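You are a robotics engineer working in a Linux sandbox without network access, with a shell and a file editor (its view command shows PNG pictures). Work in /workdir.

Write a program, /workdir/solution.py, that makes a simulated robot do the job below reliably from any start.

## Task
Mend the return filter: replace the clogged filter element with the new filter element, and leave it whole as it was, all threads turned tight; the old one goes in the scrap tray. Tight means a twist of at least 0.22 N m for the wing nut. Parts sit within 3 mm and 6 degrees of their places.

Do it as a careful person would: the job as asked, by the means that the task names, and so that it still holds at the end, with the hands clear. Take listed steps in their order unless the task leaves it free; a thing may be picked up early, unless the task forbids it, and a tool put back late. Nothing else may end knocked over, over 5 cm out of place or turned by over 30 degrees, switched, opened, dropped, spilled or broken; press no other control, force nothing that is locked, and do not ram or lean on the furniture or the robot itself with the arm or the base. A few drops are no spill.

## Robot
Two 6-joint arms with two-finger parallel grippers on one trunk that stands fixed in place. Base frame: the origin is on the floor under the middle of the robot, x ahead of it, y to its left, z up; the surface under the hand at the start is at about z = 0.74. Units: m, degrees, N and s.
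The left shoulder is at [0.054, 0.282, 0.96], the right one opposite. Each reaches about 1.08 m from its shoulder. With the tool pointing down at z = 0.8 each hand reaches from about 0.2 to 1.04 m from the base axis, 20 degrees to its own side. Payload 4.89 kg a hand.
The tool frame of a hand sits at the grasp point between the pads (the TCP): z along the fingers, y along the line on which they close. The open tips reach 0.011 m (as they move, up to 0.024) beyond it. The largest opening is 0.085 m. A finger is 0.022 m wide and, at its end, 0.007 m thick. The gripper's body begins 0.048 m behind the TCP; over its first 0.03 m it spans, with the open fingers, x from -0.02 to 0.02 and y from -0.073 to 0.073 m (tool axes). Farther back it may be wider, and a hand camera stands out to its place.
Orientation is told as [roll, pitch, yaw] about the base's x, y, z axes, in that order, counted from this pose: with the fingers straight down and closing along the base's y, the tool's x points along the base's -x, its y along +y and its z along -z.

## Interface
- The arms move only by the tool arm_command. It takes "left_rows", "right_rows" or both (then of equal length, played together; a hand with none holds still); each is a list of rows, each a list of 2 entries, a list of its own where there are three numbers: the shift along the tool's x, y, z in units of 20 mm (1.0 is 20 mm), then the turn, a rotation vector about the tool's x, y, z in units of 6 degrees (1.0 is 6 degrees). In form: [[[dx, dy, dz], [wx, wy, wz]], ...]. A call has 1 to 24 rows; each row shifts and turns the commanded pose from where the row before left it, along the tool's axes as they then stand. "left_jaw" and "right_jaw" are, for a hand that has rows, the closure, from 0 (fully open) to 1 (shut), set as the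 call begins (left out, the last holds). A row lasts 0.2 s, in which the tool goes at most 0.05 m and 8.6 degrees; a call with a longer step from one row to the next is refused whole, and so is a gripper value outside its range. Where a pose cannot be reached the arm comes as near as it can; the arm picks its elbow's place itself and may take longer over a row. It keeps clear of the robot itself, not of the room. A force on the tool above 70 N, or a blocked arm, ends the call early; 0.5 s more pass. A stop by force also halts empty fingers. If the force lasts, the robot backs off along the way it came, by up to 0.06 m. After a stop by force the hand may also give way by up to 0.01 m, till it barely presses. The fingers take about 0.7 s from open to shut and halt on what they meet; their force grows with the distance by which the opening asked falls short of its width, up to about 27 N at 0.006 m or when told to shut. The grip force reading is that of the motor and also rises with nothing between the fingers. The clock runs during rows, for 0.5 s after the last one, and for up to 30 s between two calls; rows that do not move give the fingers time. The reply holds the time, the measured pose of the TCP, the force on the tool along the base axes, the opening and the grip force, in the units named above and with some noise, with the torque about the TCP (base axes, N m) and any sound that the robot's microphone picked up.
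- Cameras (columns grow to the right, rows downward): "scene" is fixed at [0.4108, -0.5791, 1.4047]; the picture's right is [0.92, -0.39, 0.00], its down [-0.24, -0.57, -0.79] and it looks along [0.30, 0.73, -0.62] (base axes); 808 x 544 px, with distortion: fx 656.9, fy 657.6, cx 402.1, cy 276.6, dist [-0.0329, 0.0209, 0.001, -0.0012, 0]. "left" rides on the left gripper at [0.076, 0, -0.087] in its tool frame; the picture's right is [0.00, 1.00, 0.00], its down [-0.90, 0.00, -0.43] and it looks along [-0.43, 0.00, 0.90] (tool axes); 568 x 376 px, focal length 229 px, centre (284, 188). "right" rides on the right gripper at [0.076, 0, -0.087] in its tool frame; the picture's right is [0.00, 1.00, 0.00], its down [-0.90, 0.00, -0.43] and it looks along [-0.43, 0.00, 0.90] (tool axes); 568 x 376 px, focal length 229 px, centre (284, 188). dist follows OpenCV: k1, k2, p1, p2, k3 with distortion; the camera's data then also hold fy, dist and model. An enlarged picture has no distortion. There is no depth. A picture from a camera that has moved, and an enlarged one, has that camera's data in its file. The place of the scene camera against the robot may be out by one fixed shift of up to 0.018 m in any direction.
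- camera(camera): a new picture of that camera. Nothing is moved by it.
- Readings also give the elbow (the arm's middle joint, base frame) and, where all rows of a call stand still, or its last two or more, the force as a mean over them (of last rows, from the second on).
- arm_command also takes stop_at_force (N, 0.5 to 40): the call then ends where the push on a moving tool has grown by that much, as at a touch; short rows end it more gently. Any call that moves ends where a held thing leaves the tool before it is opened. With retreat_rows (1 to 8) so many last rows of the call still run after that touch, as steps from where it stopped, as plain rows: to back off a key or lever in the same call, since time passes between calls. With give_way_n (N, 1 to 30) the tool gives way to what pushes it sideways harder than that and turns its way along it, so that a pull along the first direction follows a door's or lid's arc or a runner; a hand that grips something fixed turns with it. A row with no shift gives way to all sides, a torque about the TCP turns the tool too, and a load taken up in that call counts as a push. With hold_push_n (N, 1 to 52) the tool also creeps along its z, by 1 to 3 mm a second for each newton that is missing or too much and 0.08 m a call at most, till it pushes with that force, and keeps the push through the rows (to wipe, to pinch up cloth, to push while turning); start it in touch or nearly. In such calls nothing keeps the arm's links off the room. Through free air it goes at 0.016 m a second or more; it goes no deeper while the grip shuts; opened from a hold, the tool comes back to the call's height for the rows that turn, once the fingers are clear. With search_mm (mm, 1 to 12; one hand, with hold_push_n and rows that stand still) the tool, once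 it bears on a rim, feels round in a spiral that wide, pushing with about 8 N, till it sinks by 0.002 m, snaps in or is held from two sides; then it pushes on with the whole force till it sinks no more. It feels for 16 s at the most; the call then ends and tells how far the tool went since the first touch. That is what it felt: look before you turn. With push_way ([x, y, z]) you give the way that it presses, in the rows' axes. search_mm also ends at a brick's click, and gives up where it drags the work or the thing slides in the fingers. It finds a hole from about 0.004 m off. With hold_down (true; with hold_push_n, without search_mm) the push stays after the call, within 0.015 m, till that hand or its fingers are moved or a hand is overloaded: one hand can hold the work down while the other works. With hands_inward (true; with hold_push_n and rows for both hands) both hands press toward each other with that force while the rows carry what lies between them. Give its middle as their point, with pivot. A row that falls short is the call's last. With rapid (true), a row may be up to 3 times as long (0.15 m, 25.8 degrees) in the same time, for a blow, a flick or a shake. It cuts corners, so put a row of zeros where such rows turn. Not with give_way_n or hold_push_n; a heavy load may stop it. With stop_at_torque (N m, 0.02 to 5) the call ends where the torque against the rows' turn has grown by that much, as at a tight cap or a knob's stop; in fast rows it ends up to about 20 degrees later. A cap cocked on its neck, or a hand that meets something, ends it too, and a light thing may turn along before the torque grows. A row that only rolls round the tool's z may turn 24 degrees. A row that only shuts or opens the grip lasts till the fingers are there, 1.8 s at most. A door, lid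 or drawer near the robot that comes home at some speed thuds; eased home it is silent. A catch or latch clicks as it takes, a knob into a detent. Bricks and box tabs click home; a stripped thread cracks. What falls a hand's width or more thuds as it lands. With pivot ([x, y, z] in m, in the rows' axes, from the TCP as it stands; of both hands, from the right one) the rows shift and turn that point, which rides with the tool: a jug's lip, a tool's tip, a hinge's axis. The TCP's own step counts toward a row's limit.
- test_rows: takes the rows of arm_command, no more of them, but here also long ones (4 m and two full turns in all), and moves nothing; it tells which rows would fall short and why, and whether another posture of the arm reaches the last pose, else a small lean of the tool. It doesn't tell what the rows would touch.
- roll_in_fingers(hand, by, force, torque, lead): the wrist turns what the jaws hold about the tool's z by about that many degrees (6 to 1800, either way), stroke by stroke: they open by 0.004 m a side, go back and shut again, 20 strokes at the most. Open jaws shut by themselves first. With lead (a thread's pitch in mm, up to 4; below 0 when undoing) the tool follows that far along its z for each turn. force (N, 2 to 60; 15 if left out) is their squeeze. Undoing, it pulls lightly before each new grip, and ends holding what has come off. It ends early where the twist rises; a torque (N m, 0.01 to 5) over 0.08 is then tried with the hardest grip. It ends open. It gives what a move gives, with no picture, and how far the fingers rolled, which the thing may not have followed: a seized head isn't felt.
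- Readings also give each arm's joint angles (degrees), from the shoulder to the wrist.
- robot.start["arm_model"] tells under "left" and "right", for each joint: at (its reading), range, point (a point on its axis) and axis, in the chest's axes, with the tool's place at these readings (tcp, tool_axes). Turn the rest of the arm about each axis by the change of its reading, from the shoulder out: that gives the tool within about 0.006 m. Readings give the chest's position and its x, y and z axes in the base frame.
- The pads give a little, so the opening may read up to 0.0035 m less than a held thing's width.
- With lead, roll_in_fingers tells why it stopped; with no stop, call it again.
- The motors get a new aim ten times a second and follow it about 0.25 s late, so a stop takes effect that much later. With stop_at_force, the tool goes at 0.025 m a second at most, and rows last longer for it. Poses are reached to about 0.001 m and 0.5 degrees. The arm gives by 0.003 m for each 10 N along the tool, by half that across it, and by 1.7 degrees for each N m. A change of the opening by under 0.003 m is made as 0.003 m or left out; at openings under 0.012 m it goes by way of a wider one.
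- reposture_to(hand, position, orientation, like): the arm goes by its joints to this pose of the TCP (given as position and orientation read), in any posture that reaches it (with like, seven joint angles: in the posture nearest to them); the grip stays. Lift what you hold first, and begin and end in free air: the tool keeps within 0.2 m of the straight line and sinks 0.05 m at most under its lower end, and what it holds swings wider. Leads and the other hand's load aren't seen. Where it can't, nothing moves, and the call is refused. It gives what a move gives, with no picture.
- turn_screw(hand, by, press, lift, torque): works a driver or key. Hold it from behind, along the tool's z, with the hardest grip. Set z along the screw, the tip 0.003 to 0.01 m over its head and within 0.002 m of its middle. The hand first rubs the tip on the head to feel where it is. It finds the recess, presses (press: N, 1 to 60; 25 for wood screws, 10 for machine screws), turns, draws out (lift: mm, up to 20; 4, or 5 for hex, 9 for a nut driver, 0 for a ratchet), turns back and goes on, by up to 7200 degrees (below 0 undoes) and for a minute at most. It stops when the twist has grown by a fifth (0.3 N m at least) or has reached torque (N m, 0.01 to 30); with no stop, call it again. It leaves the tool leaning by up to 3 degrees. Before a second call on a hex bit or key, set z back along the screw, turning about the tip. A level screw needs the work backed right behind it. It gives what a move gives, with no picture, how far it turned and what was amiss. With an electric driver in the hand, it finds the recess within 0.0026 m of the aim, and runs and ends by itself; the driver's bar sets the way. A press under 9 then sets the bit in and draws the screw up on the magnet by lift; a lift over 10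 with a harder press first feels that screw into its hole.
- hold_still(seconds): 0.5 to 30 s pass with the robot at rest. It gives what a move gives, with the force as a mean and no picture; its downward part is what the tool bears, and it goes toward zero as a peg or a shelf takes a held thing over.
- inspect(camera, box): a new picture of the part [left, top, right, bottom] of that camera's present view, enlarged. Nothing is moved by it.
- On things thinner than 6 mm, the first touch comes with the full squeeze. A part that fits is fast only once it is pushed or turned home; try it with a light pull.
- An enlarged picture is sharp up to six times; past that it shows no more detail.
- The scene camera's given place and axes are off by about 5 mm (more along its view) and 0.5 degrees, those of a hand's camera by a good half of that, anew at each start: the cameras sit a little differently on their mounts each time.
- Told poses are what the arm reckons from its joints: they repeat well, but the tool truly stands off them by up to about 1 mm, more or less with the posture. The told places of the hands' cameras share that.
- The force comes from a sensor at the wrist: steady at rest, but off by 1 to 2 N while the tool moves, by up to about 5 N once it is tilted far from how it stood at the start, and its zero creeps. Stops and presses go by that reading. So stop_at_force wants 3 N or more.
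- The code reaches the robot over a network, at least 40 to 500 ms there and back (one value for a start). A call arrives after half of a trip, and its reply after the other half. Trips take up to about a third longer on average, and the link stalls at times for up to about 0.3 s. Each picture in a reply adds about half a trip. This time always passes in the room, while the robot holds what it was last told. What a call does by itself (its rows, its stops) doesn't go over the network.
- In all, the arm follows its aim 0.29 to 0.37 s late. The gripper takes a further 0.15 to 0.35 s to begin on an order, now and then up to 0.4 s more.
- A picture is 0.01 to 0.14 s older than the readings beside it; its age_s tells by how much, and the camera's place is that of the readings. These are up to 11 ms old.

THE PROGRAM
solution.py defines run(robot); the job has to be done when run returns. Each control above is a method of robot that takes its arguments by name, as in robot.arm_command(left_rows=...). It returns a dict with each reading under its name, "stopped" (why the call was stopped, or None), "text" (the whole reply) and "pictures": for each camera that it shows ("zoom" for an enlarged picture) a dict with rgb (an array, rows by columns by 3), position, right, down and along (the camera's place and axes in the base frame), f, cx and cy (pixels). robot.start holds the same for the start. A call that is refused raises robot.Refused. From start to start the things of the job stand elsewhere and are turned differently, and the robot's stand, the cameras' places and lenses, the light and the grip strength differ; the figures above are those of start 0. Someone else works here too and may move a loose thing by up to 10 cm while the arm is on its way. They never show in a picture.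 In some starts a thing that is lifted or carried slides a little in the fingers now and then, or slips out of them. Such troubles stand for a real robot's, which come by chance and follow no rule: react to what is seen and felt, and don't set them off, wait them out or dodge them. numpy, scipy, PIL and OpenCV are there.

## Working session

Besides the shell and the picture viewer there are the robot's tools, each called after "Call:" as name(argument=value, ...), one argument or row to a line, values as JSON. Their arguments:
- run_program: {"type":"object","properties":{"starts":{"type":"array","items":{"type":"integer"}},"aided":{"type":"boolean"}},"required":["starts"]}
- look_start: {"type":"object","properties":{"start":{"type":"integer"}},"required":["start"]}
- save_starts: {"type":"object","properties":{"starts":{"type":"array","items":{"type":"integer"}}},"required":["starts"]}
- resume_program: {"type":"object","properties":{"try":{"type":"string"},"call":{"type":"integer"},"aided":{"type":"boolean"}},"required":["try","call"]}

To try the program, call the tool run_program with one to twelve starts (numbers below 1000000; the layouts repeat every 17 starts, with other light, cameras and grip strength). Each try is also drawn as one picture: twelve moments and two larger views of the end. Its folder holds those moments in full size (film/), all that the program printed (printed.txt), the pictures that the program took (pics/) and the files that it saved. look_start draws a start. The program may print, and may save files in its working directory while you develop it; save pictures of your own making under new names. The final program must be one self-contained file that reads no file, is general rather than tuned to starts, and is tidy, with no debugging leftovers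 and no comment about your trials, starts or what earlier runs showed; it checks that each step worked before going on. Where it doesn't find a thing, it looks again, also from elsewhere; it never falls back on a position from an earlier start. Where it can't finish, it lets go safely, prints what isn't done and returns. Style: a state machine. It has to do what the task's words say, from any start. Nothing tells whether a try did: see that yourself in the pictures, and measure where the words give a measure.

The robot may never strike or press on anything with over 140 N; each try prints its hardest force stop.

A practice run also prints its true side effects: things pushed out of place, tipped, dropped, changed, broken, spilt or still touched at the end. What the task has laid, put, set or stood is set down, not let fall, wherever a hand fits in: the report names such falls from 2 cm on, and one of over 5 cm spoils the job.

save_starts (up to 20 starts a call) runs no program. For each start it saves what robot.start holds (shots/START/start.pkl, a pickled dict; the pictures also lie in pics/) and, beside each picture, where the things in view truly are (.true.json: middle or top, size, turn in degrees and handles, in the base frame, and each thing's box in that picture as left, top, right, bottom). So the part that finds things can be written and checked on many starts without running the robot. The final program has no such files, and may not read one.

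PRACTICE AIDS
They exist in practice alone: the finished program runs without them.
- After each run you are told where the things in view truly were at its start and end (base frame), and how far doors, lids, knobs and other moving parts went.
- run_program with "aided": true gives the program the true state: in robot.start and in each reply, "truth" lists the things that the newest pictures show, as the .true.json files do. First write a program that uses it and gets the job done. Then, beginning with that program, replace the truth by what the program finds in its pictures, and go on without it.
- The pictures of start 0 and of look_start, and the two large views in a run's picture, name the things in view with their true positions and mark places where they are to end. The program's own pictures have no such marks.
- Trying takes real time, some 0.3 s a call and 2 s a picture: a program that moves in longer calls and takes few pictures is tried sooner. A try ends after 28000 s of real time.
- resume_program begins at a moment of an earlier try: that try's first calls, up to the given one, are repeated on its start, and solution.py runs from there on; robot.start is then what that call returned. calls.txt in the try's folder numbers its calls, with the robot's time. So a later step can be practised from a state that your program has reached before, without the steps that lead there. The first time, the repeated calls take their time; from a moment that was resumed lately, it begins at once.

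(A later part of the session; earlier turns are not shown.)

View /workdir/runs/013_start1/film.png

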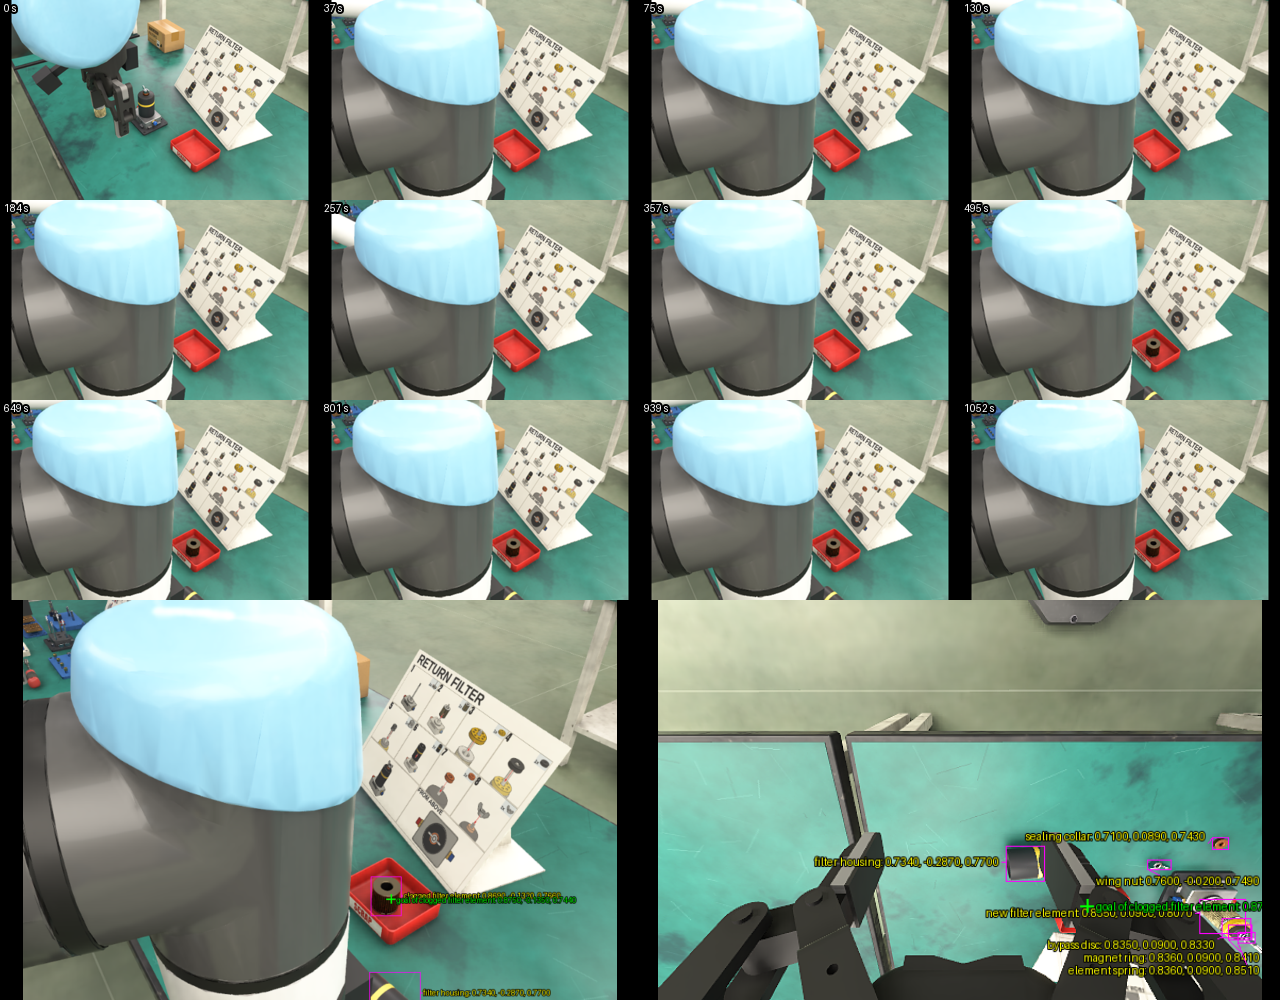

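```bash
cd /workdir; sed -n 185,330p runs/013_start1/log.txt | cut -c1-200
```

```text
>> grasp left sealing collar
136 t=241 l n1 d=[-0.7  0.  29.6] w=[0. 0. 0.] p=[0.8355, 0.0905, 0.8987] o=[-0.1, 0.3, 0.1] F=[0.2, -1.2, -0.3] Tz=0.01 op=0.0426 g=0.2  
137 t=243 l n3 d=[0.  0.2 9.7] w=[0. 0. 0.] _force=6.00 p=[0.8356, 0.0906, 0.889] o=[-0.1, 0.3, 0.1] F=[0.4, 0.1, 0.1] Tz=0.0 op=0.0426 g=0.1  
138 t=245 l n1 d=[0 0 0] w=[0 0 0] ft_jaw=1.00 p=[0.8356, 0.0906, 0.8892] o=[-0.1, 0.3, 0.1] F=[0.0, 0.4, 0.3] Tz=0.01 op=0.0228 g=29.0  
139 inspect z26 [241, 195, 336, 258]
      FIT COLLAR z26 score=0.66 c=[0.8355 0.0906 0.87  ] dg=[ 0.03 -0.38  0.  ] T [0.835, 0.089, 0.867] [0.863, 0.87] tilt 0
140 t=248 l n4 d=[  0.   0. -12.] w=[0. 0. 0.] p=[0.8354, 0.0908, 0.9008] o=[-0.1, 0.3, 0.1] F=[0.4, 0.1, -0.5] Tz=-0.01 op=0.0228 g=29.4  
>> set_down left
>> carry left
141 t=249 l n1 d=[  0.    0.  -20.4] w=[0. 0. 0.] p=[0.8354, 0.0908, 0.921] o=[-0.1, 0.3, 0.1] F=[0.2, -0.5, -0.3] Tz=-0.01 op=0.0228 g=28.5  
142 t=250 l n1 d=[23.5 -0.1 -0. ] w=[0. 0. 0.] p=[0.812, 0.0912, 0.9207] o=[-0.1, 0.2, 0.1] F=[0.2, 0.1, -0.4] Tz=0.02 op=0.0228 g=29.1  
143 t=251 l n1 d=[23.5 -0.3 17.8] w=[0. 0. 0.] p=[0.789, 0.0906, 0.9034] o=[-0.1, 0.3, 0.1] F=[0.3, -0.2, 0.0] Tz=0.02 op=0.0228 g=29.2  
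144 t=253 l n4 d=[ 78.4  -0.5 115.1] w=[0. 0. 0.] p=[0.7101, 0.0904, 0.7887] o=[-0.1, 0.2, 0.1] F=[0.3, -0.5, 0.0] Tz=0.01 op=0.0228 g=28.7  
145 t=254 l n1 d=[ 0.   0.  10.8] w=[0. 0. 0.] p=[0.7102, 0.0903, 0.7778] o=[-0.1, 0.3, 0.1] F=[0.2, -0.2, -0.2] Tz=0.01 op=0.0228 g=28.5  
146 t=257 l n10 d=[ 0.   0.  16.5] w=[0. 0. 0.] _force=4.00 p=[0.7101, 0.0906, 0.7663] o=[-0.1, 0.3, 0.1] F=[0.3, -0.3, 0.9] Tz=0.03 op=0.0228 g=28.9 STOP stopped in row 9 (left hand): the force on th
147 t=259 l n1 d=[0 0 0] w=[0 0 0] ft_jaw=0.50 p=[0.7101, 0.0906, 0.7663] o=[-0.1, 0.3, 0.1] F=[0.0, 0.0, 0.1] Tz=0.04 op=0.0426 g=0.1  
>> strip
148 t=260 l n1 d=[0 0 0] w=[0 0 0] ft_jaw=0.07 p=[0.7101, 0.0906, 0.7663] o=[-0.1, 0.3, 0.1] F=[0.3, 0.0, 0.4] Tz=0.03 op=0.0794 g=0.0  
>> choose_spot left filter housing
149 t=262 l n5 d=[   0.     0.  -161.7] w=[0. 0. 0.] p=[0.7101, 0.0902, 0.9278] o=[-0.1, 0.3, 0.1] F=[0.1, -0.2, 0.0] Tz=-0.03 op=0.0794 g=0.0  
150 t=265 l n6 d=[-129.9  139.6   -0.1] w=[0. 0. 0.] p=[0.8397, 0.2302, 0.9274] o=[-0.1, 0.4, 0.0] F=[0.2, -0.5, -0.2] Tz=0.01 op=0.0794 g=0.0  
151 camera z26 
152 t=267 l n4 d=[   4.2 -139.1   -0.4] w=[0. 0. 0.] p=[0.8356, 0.091, 0.9278] o=[0.1, 0.3, 0.1] F=[0.4, 0.1, -0.5] Tz=0.01 op=0.0794 g=0.1  
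153 inspect z27 [240, 172, 334, 235]
      FIT STUD z27 score=0.70 c=[0.8355 0.0912 0.881 ] dg=[-0.09  0.13  0.  ] T [0.835, 0.09, 0.814] [0.748, 0.881] tilt 0
154 inspect z28 [226, 148, 348, 229]
      FIT HOUSING z28 score=0.93 c=[0.8351 0.0911 0.863 ] dg=[-0.39 -0.06  0.  ] T [0.835, 0.09, 0.82] [0.778, 0.863] tilt 0
>> grasp left filter housing
155 t=270 l n2 d=[ 0.5  0.1 41.6] w=[0. 0. 0.] p=[0.8356, 0.091, 0.8866] o=[-0.1, 0.3, 0.1] F=[0.5, 0.0, 0.1] Tz=0.02 op=0.0794 g=0.0  
156 t=273 l n10 d=[ 0.2  0.  36.1] w=[0. 0. 0.] _force=6.00 p=[0.8356, 0.091, 0.8503] o=[-0.1, 0.3, 0.1] F=[-0.2, -0.5, 0.4] Tz=0.01 op=0.0794 g=0.1  
157 t=275 l n1 d=[0 0 0] w=[0 0 0] ft_jaw=1.00 p=[0.8356, 0.091, 0.8504] o=[0.0, 0.3, 0.1] F=[-0.3, -0.3, 0.9] Tz=0.01 op=0.0589 g=29.1  
158 inspect z29 [201, 202, 377, 319]
      FIT HOUSING z29 score=0.67 c=[0.8352 0.091  0.863 ] dg=[ 0.13 -0.08  0.  ] T [0.835, 0.09, 0.82] [0.778, 0.863] tilt 0
159 t=278 l n4 d=[  0.   0. -12.] w=[0. 0. 0.] p=[0.8357, 0.0909, 0.8618] o=[0.0, 0.3, 0.1] F=[0.7, -0.3, -1.9] Tz=0.0 op=0.0589 g=29.3  
>> set_down left
>> carry left
160 t=280 l n5 d=[   0.     0.  -105.3] w=[0. 0. 0.] p=[0.8358, 0.0912, 0.9672] o=[0.0, 0.3, 0.1] F=[0.1, -0.4, -1.7] Tz=0.0 op=0.0589 g=29.6  
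161 t=281 l n2 d=[-1.3 39.6 -0.1] w=[0. 0. 0.] p=[0.8371, 0.1302, 0.9679] o=[-0.1, 0.3, 0.1] F=[-0.2, -0.5, -1.4] Tz=0.0 op=0.0589 g=28.9  
162 t=283 l n5 d=[ -3.7  99.6 133.2] w=[0. 0. 0.] p=[0.8402, 0.2299, 0.8352] o=[-0.1, 0.2, 0.1] F=[0.5, 0.0, -1.1] Tz=0.01 op=0.0589 g=28.9  
163 t=287 l n16 d=[ 0.   0.  27.5] w=[0. 0. 0.] _force=4.00 p=[0.8403, 0.2298, 0.8126] o=[0.0, 0.3, 0.1] F=[0.5, -0.4, 0.7] Tz=0.02 op=0.0589 g=29.1 STOP stopped in row 16 (left hand): the force on th
164 t=289 l n1 d=[0 0 0] w=[0 0 0] ft_jaw=0.07 p=[0.8403, 0.2298, 0.8126] o=[0.0, 0.3, 0.1] F=[0.2, -0.2, 0.4] Tz=0.03 op=0.079 g=0.0  
>> strip
165 t=291 l n1 d=[0 0 0] w=[0 0 0] ft_jaw=0.55 p=[0.8403, 0.2298, 0.8127] o=[0.0, 0.3, 0.1] F=[0.9, -0.1, 0.0] Tz=0.02 op=0.0589 g=29.1  
>> choose_spot left element spring
166 t=293 l n4 d=[   0.     0.  -115.4] w=[0. 0. 0.] p=[0.8403, 0.2299, 0.9277] o=[-0.1, 0.1, 0.1] F=[0.4, 0.0, -1.5] Tz=0.0 op=0.0589 g=28.2  
167 t=296 l n8 d=[ 140.3 -209.8   -0.1] w=[0. 0. 0.] p=[0.7, 0.0206, 0.9281] o=[0.0, 0.0, 0.1] F=[0.5, -0.5, -1.6] Tz=0.01 op=0.0589 g=28.8  
168 camera z29 
169 t=298 l n2 d=[  0.  -40.5   0.1] w=[0. 0. 0.] p=[0.6998, -0.0199, 0.9282] o=[0.0, 0.1, 0.1] F=[0.3, -0.1, -1.8] Tz=0.01 op=0.0589 g=28.2  
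170 camera z29 
171 t=300 l n4 d=[ 39.9 120.    0.1] w=[0. 0. 0.] p=[0.6604, 0.1, 0.9279] o=[-0.1, 0.0, 0.1] F=[-0.1, -0.1, -1.6] Tz=0.0 op=0.0589 g=28.6  
172 camera z29 
173 t=302 l n2 d=[  0.2 -40.   -0.1] w=[0. 0. 0.] p=[0.6603, 0.0596, 0.9278] o=[0.0, 0.1, 0.1] F=[0.2, 0.2, -1.9] Tz=0.01 op=0.0589 g=28.5  
174 camera z29 
175 t=304 l n2 d=[  0.1 -49.9  -0.1] w=[0. 0. 0.] p=[0.6598, 0.0099, 0.9277] o=[0.0, 0.1, 0.1] F=[0.5, 0.5, -1.8] Tz=0.02 op=0.0589 g=29.1  
176 camera z29 
177 t=306 l n3 d=[-50.1 -80.   -0.1] w=[0. 0. 0.] p=[0.7096, -0.0702, 0.9279] o=[0.0, 0.1, 0.0] F=[0.1, 0.0, -1.5] Tz=0.01 op=0.0589 g=28.9  
178 camera z29 
!! SETBACK choose_spot there is no room for the element spring
>> recover
179 t=310 l n0 d=0 w=0 econds=2.00 p=[0.7096, -0.0701, 0.9275] o=[0.0, 0.1, 0.1] F=[0.4, -0.1, -1.3] Tz=0.01 op=0.0589 g=28.8  
180 t=311 l n1 d=[0 0 0] w=[0 0 0] ft_jaw=0.13 p=[0.7096, -0.0701, 0.9275] o=[0.0, 0.1, 0.1] F=[0.2, 0.1, 0.1] Tz=0.0 op=0.0741 g=0.1  heard: thud
>> strip
181 t=313 l n1 d=[0 0 0] w=[0 0 0] ft_jaw=0.55 p=[0.7096, -0.0701, 0.9274] o=[0.0, 0.1, 0.1] F=[-0.2, 0.2, -0.2] Tz=0.01 op=0.038 g=0.0  
>> choose_spot left element spring
182 t=315 l n3 d=[ 9.8 90.1 -0. ] w=[0. 0. 0.] p=[0.6999, 0.0203, 0.9279] o=[-0.2, 0.0, 0.1] F=[0.1, 0.2, -0.5] Tz=0.03 op=0.038 g=0.1  
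183 camera z29 
184 t=317 l n5 d=[-135.5   71.    -0. ] w=[0. 0. 0.] p=[0.8352, 0.0913, 0.9279] o=[-0.1, 0.2, 0.1] F=[0.1, -0.3, -0.1] Tz=0.02 op=0.038 g=0.0  
185 inspect z30 [240, 172, 334, 235]
      FIT STUD z30 score=0.73 c=[0.8356 0.0911 0.881 ] dg=[ 0.1  -0.13  0.  ] T [0.835, 0.09, 0.814] [0.748, 0.881] tilt 0
186 inspect z31 [239, 156, 334, 219]
      FIT SPRING z31 score=0.59 c=[0.8356 0.0911 0.857 ] dg=[0.01 0.07 0.  ] T [0.835, 0.09, 0.851] [0.845, 0.857] tilt 0
>> grasp left element spring
187 t=320 l n2 d=[-0.3 -0.2 42.5] w=[0. 0. 0.] p=[0.8352, 0.091, 0.885] o=[0.0, 0.1, 0.1] F=[0.6, -0.3, 0.2] Tz=0.01 op=0.038 g=0.1  
188 t=322 l n4 d=[-0.1  0.  14.4] w=[0. 0. 0.] _force=6.00 p=[0.8354, 0.091, 0.8706] o=[0.0, 0.1, 0.1] F=[0.3, -0.2, 0.5] Tz=0.01 op=0.038 g=0.1  
189 t=323 l n1 d=[0 0 0] w=[0 0 0] ft_jaw=1.00 p=[0.8354, 0.0911, 0.8707] o=[-0.1, 0.1, 0.1] F=[0.3, 0.0, 0.5] Tz=0.01 op=0.0179 g=28.8  
190 inspect z32 [241, 200, 335, 263]
      FIT SPRING z32 score=0.55 c=[0.8349 0.0915 0.857 ] dg=[-0.74  0.45  0.  ] T [0.835, 0.09, 0.851] [0.845, 0.857] tilt 0
191 t=326 l n4 d=[  0.   0. -12.] w=[0. 0. 0.] p=[0.8355, 0.0911, 0.8829] o=[-0.1, 0.1, 0.1] F=[0.4, 0.1, 0.1] Tz=0.0 op=0.0179 g=29.1  
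>> set_down left
>> carry left
192 t=327 l n2 d=[  0.    0.  -37.9] w=[0. 0. 0.] p=[0.8359, 0.0911, 0.9206] o=[0.0, 0.1, 0.1] F=[0.5, -0.1, -0.6] Tz=0.01 op=0.0179 g=28.5  
193 t=328 l n1 d=[17.5 -9.2 -0.1] w=[0. 0. 0.] p=[0.8178, 0.0818, 0.9208] o=[-0.1, 0.1, 0.1] F=[0.0, 0.1, -0.2] Tz=0.03 op=0.0179 g=29.0  
194 t=330 l n1 d=[ 6.9 -3.6  1.5] w=[0. 0. 0.] p=[0.8113, 0.078, 0.9194] o=[0.0, 0.1, 0.1] F=[0.6, 0.0, -0.1] Tz=0.01 op=0.0179 g=28.5  
195 t=332 l n6 d=[111.4 -58.2 131.5] w=[0. 0. 0.] p=[0.6998, 0.0198, 0.7882] o=[0.0, 0.0, 0.1] F=[1.0, -0.3, 0.6] Tz=0.03 op=0.0179 g=29.4  
196 t=336 l n16 d=[ 0.   0.  27.3] w=[0. 0. 0.] _force=4.00 p=[0.6998, 0.0198, 0.7659] o=[-0.1, 0.1, 0.1] F=[0.6, -0.1, 0.8] Tz=0.02 op=0.0179 g=28.2 STOP stopped in row 16 (left hand): the force on t
197 t=338 l n1 d=[0 0 0] w=[0 0 0] ft_jaw=0.55 p=[0.6997, 0.0198, 0.7659] o=[-0.1, 0.1, 0.1] F=[0.0, 0.0, 0.3] Tz=0.02 op=0.0376 g=0.0  
>> strip
198 t=339 l n1 d=[0 0 0] w=[0 0 0] ft_jaw=0.39 p=[0.6997, 0.0198, 0.7659] o=[-0.1, 0.1, 0.1] F=[0.3, 0.0, 0.4] Tz=0.03 op=0.0528 g=0.1  
>> choose_spot left magnet ring
199 t=341 l n5 d=[   0.     0.  -162.1] w=[0. 0. 0.] p=[0.6991, 0.0202, 0.9278] o=[-0.1, 0.0, 0.1] F=[0.4, -0.2, -0.4] Tz=-0.02 op=0.0528 g=0.0  
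200 t=343 l n4 d=[39.3 99.9 -0.1] w=[0. 0. 0.] p=[0.6605, 0.1198, 0.9274] o=[-0.2, 0.0, 0.1] F=[-0.1, -0.2, 0.2] Tz=0.0 op=0.0528 g=0.0  
201 camera z32 
202 t=346 l n6 d=[-175.3  -28.8   -0.3] w=[0. 0. 0.] p=[0.8353, 0.0911, 0.9283] o=[0.0, 0.2, 0.1] F=[0.6, -0.6, -0.5] Tz=0.0 op=0.0528 g=0.1  
203 inspect z33 [240, 172, 334, 235]
      FIT STUD z33 score=0.70 c=[0.8356 0.091  0.881 ] dg=[ 0.02 -0.01  0.  ] T [0.835, 0.09, 0.814] [0.748, 0.881] tilt 0
204 inspect z34 [239, 150, 334, 212]
      FIT MAGNET z34 score=0.60 c=[0.8354 0.091  0.845 ] dg=[-0.2  -0.08  0.  ] T [0.835, 0.09, 0.841] [0.837, 0.845] tilt 0
>> grasp left magnet ring
205 t=348 l n2 d=[-0.  -0.1 55.7] w=[0. 0. 0.] p=[0.8355, 0.091, 0.8729] o=[0.0, 0.1, 0.1] F=[0.6, -0.2, 0.0] Tz=0.02 op=0.0528 g=0.1  
206 t=350 l n3 d=[ 0.  -0.  10.6] w=[0. 0. 0.] _force=6.00 p=[0.8357, 0.0911, 0.862] o=[-0.1, 0.1, 0.1] F=[0.3, -0.4, 0.3] Tz=0.01 op=0.0524 g=0.1  
207 t=352 l n1 d=[0 0 0] w=[0 0 0] ft_jaw=1.00 p=[0.8357, 0.0911, 0.8622] o=[-0.1, 0.1, 0.1] F=[0.9, -0.3, 0.7] Tz=0.01 op=0.0319 g=29.0  
208 inspect z35 [240, 196, 335, 258]
      FIT MAGNET z35 score=0.66 c=[0.8352 0.0911 0.845 ] dg=[-0.27  0.18  0.  ] T [0.835, 0.09, 0.841] [0.837, 0.845] tilt 0
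209 t=355 l n4 d=[  0.   0. -12.] w=[0. 0. 0.] p=[0.836, 0.091, 0.8745] o=[-0.1, 0.1, 0.1] F=[0.2, -0.2, -0.4] Tz=0.01 op=0.0319 g=28.9  
>> set_down left
>> carry left
210 t=356 l n2 d=[  0.    0.  -45.7] w=[0. 0. 0.] p=[0.8357, 0.0912, 0.9194] o=[-0.1, 0.1, 0.1] F=[0.2, -0.2, -0.7] Tz=-0.01 op=0.0319 g=28.9  
211 t=357 l n1 d=[27.3  4.4 -0.2] w=[0. 0. 0.] p=[0.8082, 0.0953, 0.9195] o=[-0.1, 0.0, 0.1] F=[0.5, 0.0, -0.1] Tz=0.01 op=0.0319 g=29.2  
212 t=360 l n6 d=[148.1  24.6 132.9] w=[0. 0. 0.] p=[0.6599, 0.1201, 0.7882] o=[-0.1, 0.0, 0.1] F=[0.4, -0.5, -0.3] Tz=0.01 op=0.0319 g=27.9  
213 t=361 l n1 d=[ 0.   0.  10.7] w=[0. 0. 0.] p=[0.6601, 0.1202, 0.777] o=[-0.1, 0.1, 0.1] F=[0.1, -0.2, 0.0] Tz=0.03 op=0.0319 g=28.8  
214 t=364 l n10 d=[ 0.   0.  17.4] w=[0. 0. 0.] _force=4.00 p=[0.6603, 0.1201, 0.7648] o=[-0.1, 0.1, 0.1] F=[0.2, -0.3, 0.8] Tz=0.03 op=0.0319 g=28.8 STOP stopped in row 10 (left hand): the force on t
215 t=365 l n1 d=[0 0 0] w=[0 0 0] ft_jaw=0.39 p=[0.6603, 0.1201, 0.7648] o=[-0.1, 0.1, 0.1] F=[0.3, -0.2, 0.1] Tz=0.03 op=0.0524 g=0.1  
>> strip
216 t=367 l n1 d=[0 0 0] w=[0 0 0] ft_jaw=0.27 p=[0.6603, 0.1201, 0.7648] o=[-0.1, 0.1, 0.1] F=[0.1, -0.3, 0.0] Tz=0.03 op=0.0623 g=0.0  
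>> choose_spot left bypass disc
217 t=369 l n5 d=[   0.     0.  -163.2] w=[0. 0. 0.] p=[0.6602, 0.1198, 0.9276] o=[-0.1, 0.0, 0.1] F=[0.1, -0.3, 0.1] Tz=0.0 op=0.0623 g=0.0  
218 t=371 l n6 d=[ -39.8 -179.9   -0.2] w=[0. 0. 0.] p=[0.6996, -0.0604, 0.9278] o=[0.0, 0.1, 0.1] F=[0.0, -0.1, -0.2] Tz=0.01 op=0.0623 g=0.1  
219 camera z35 
220 t=374 l n6 d=[-135.9  151.3   -0.1] w=[0. 0. 0.] p=[0.8353, 0.0912, 0.9277] o=[-0.1, 0.1, 0.1] F=[0.1, -0.2, -0.1] Tz=0.0 op=0.0623 g=0.1  
221 inspect z36 [240, 173, 334, 235]
      FIT STUD z36 score=0.71 c=[0.8355 0.0911 0.881 ] dg=[-0.15  0.09  0.  ] T [0.835, 0.09, 0.814] [0.748, 0.881] tilt 0
222 inspect z37 [239, 145, 334, 208]
      FIT BYPASS z37 score=0.62 c=[0.8352 0.0911 0.837 ] dg=[-0.29 -0.06  0.  ] T [0.835, 0.09, 0.833] [0.829, 0.837] tilt 0
>> grasp left bypass disc
223 t=376 l n2 d=[ 0.2 -0.1 64.5] w=[0. 0. 0.] p=[0.8353, 0.091, 0.8636] o=[-0.1, 0.1, 0.1] F=[0.5, -0.3, 0.1] Tz=0.0 op=0.0623 g=0.0  
224 t=378 l n3 d=[ 0.   0.  10.6] w=[0. 0. 0.] _force=6.00 p=[0.8352, 0.091, 0.8531] o=[-0.1, 0.1, 0.1] F=[0.5, -0.5, 0.2] Tz=0.02 op=0.0623 g=0.0  
225 t=380 l n1 d=[0 0 0] w=[0 0 0] ft_jaw=1.00 p=[0.8352, 0.0911, 0.8533] o=[-0.1, 0.1, 0.1] F=[0.2, -0.2, 0.6] Tz=0.01 op=0.0422 g=29.1  
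226 inspect z38 [229, 188, 347, 266]
      FIT BYPASS z38 score=0.60 c=[0.8352 0.0912 0.837 ] dg=[0.04 0.09 0.  ] T [0.835, 0.09, 0.833] [0.829, 0.837] tilt 0
227 t=383 l n4 d=[  0.   0. -12.] w=[0. 0. 0.] p=[0.835, 0.0912, 0.865] o=[-0.1, 0.1, 0.1] F=[0.7, 0.0, -0.5] Tz=0.0 op=0.0422 g=28.9  
>> set_down left
>> carry left
228 t=384 l n3 d=[  0.    0.  -54.5] w=[0. 0. 0.] p=[0.8351, 0.0912, 0.9195] o=[-0.1, 0.1, 0.1] F=[0.4, -0.5, -0.1] Tz=0.0 op=0.0422 g=29.0  
229 t=386 l n1 d=[ 21.2 -23.7   0. ] w=[0. 0. 0.] p=[0.8139, 0.0676, 0.9195] o=[-0.1, 0.0, 0.1] F=[0.4, -0.6, 0.0] Tz=0.01 op=0.0422 g=28.6  
230 t=387 l n1 d=[ 5.4 -6.   1.5] w=[0. 0. 0.] p=[0.8084, 0.0616, 0.9181] o=[-0.1, 0.1, 0.1] F=[0.3, 0.0, -0.1] Tz=0.02 op=0.0422 g=28.9  
231 t=389 l n6 d=[ 108.8 -121.5  131.5] w=[0. 0. 0.] p=[0.6995, -0.0601, 0.7861] o=[0.0, 0.0, 0.1] F=[0.0, -0.3, -0.1] Tz=0.02 op=0.0422 g=28.8  
232 t=390 l n1 d=[0.  0.  9.3] w=[0. 0. 0.] p=[0.7, -0.0599, 0.7768] o=[0.0, 0.1, 0.1] F=[0.6, -0.2, 0.0] Tz=0.01 op=0.0422 g=28.8  
233 t=393 l n10 d=[ 0.   0.  17.5] w=[0. 0. 0.] _force=4.00 p=[0.7004, -0.0601, 0.7643] o=[-0.1, 0.1, 0.1] F=[0.0, -0.3, 1.0] Tz=0.0 op=0.0422 g=28.8 STOP stopped in row 10 (left hand): the force on t
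234 t=395 l n1 d=[0 0 0] w=[0 0 0] ft_jaw=0.27 p=[0.7004, -0.0601, 0.7643] o=[-0.1, 0.1, 0.1] F=[0.1, -0.5, 0.5] Tz=0.0 op=0.0623 g=0.1  
>> strip
235 t=397 l n1 d=[0 0 0] w=[0 0 0] ft_jaw=0.24 p=[0.7004, -0.0601, 0.7643] o=[-0.1, 0.1, 0.1] F=[-0.3, -0.5, 0.4] Tz=0.0 op=0.0657 g=0.1  
236 t=399 l n5 d=[   0.     0.  -163.7] w=[0. 0. 0.] p=[0.6997, -0.0597, 0.928] o=[-0.1, 0.0, 0.1] F=[0.5, 0.1, 0.2] Tz=0.0 op=0.0657 g=0.1  
237 t=402 l n8 d=[-116.9   -0.8    0. ] w=[0. 0. 0.] p=[0.8164, -0.0609, 0.9275] o=[-0.1, 0.1, 0.1] F=[0.6, 0.0, -0.2] Tz=0.01 op=0.0657 g=0.0  
238 camera z38 
      find_tray [ 0.871 -0.133  0.744]
239 t=404 l n5 d=[-19.  152.   -0.4] w=[0. 0. 0.] p=[0.8358, 0.0919, 0.9281] o=[-0.2, 0.1, 0.1] F=[0.2, -0.6, 0.0] Tz=0.0 op=0.0657 g=0.0  
```

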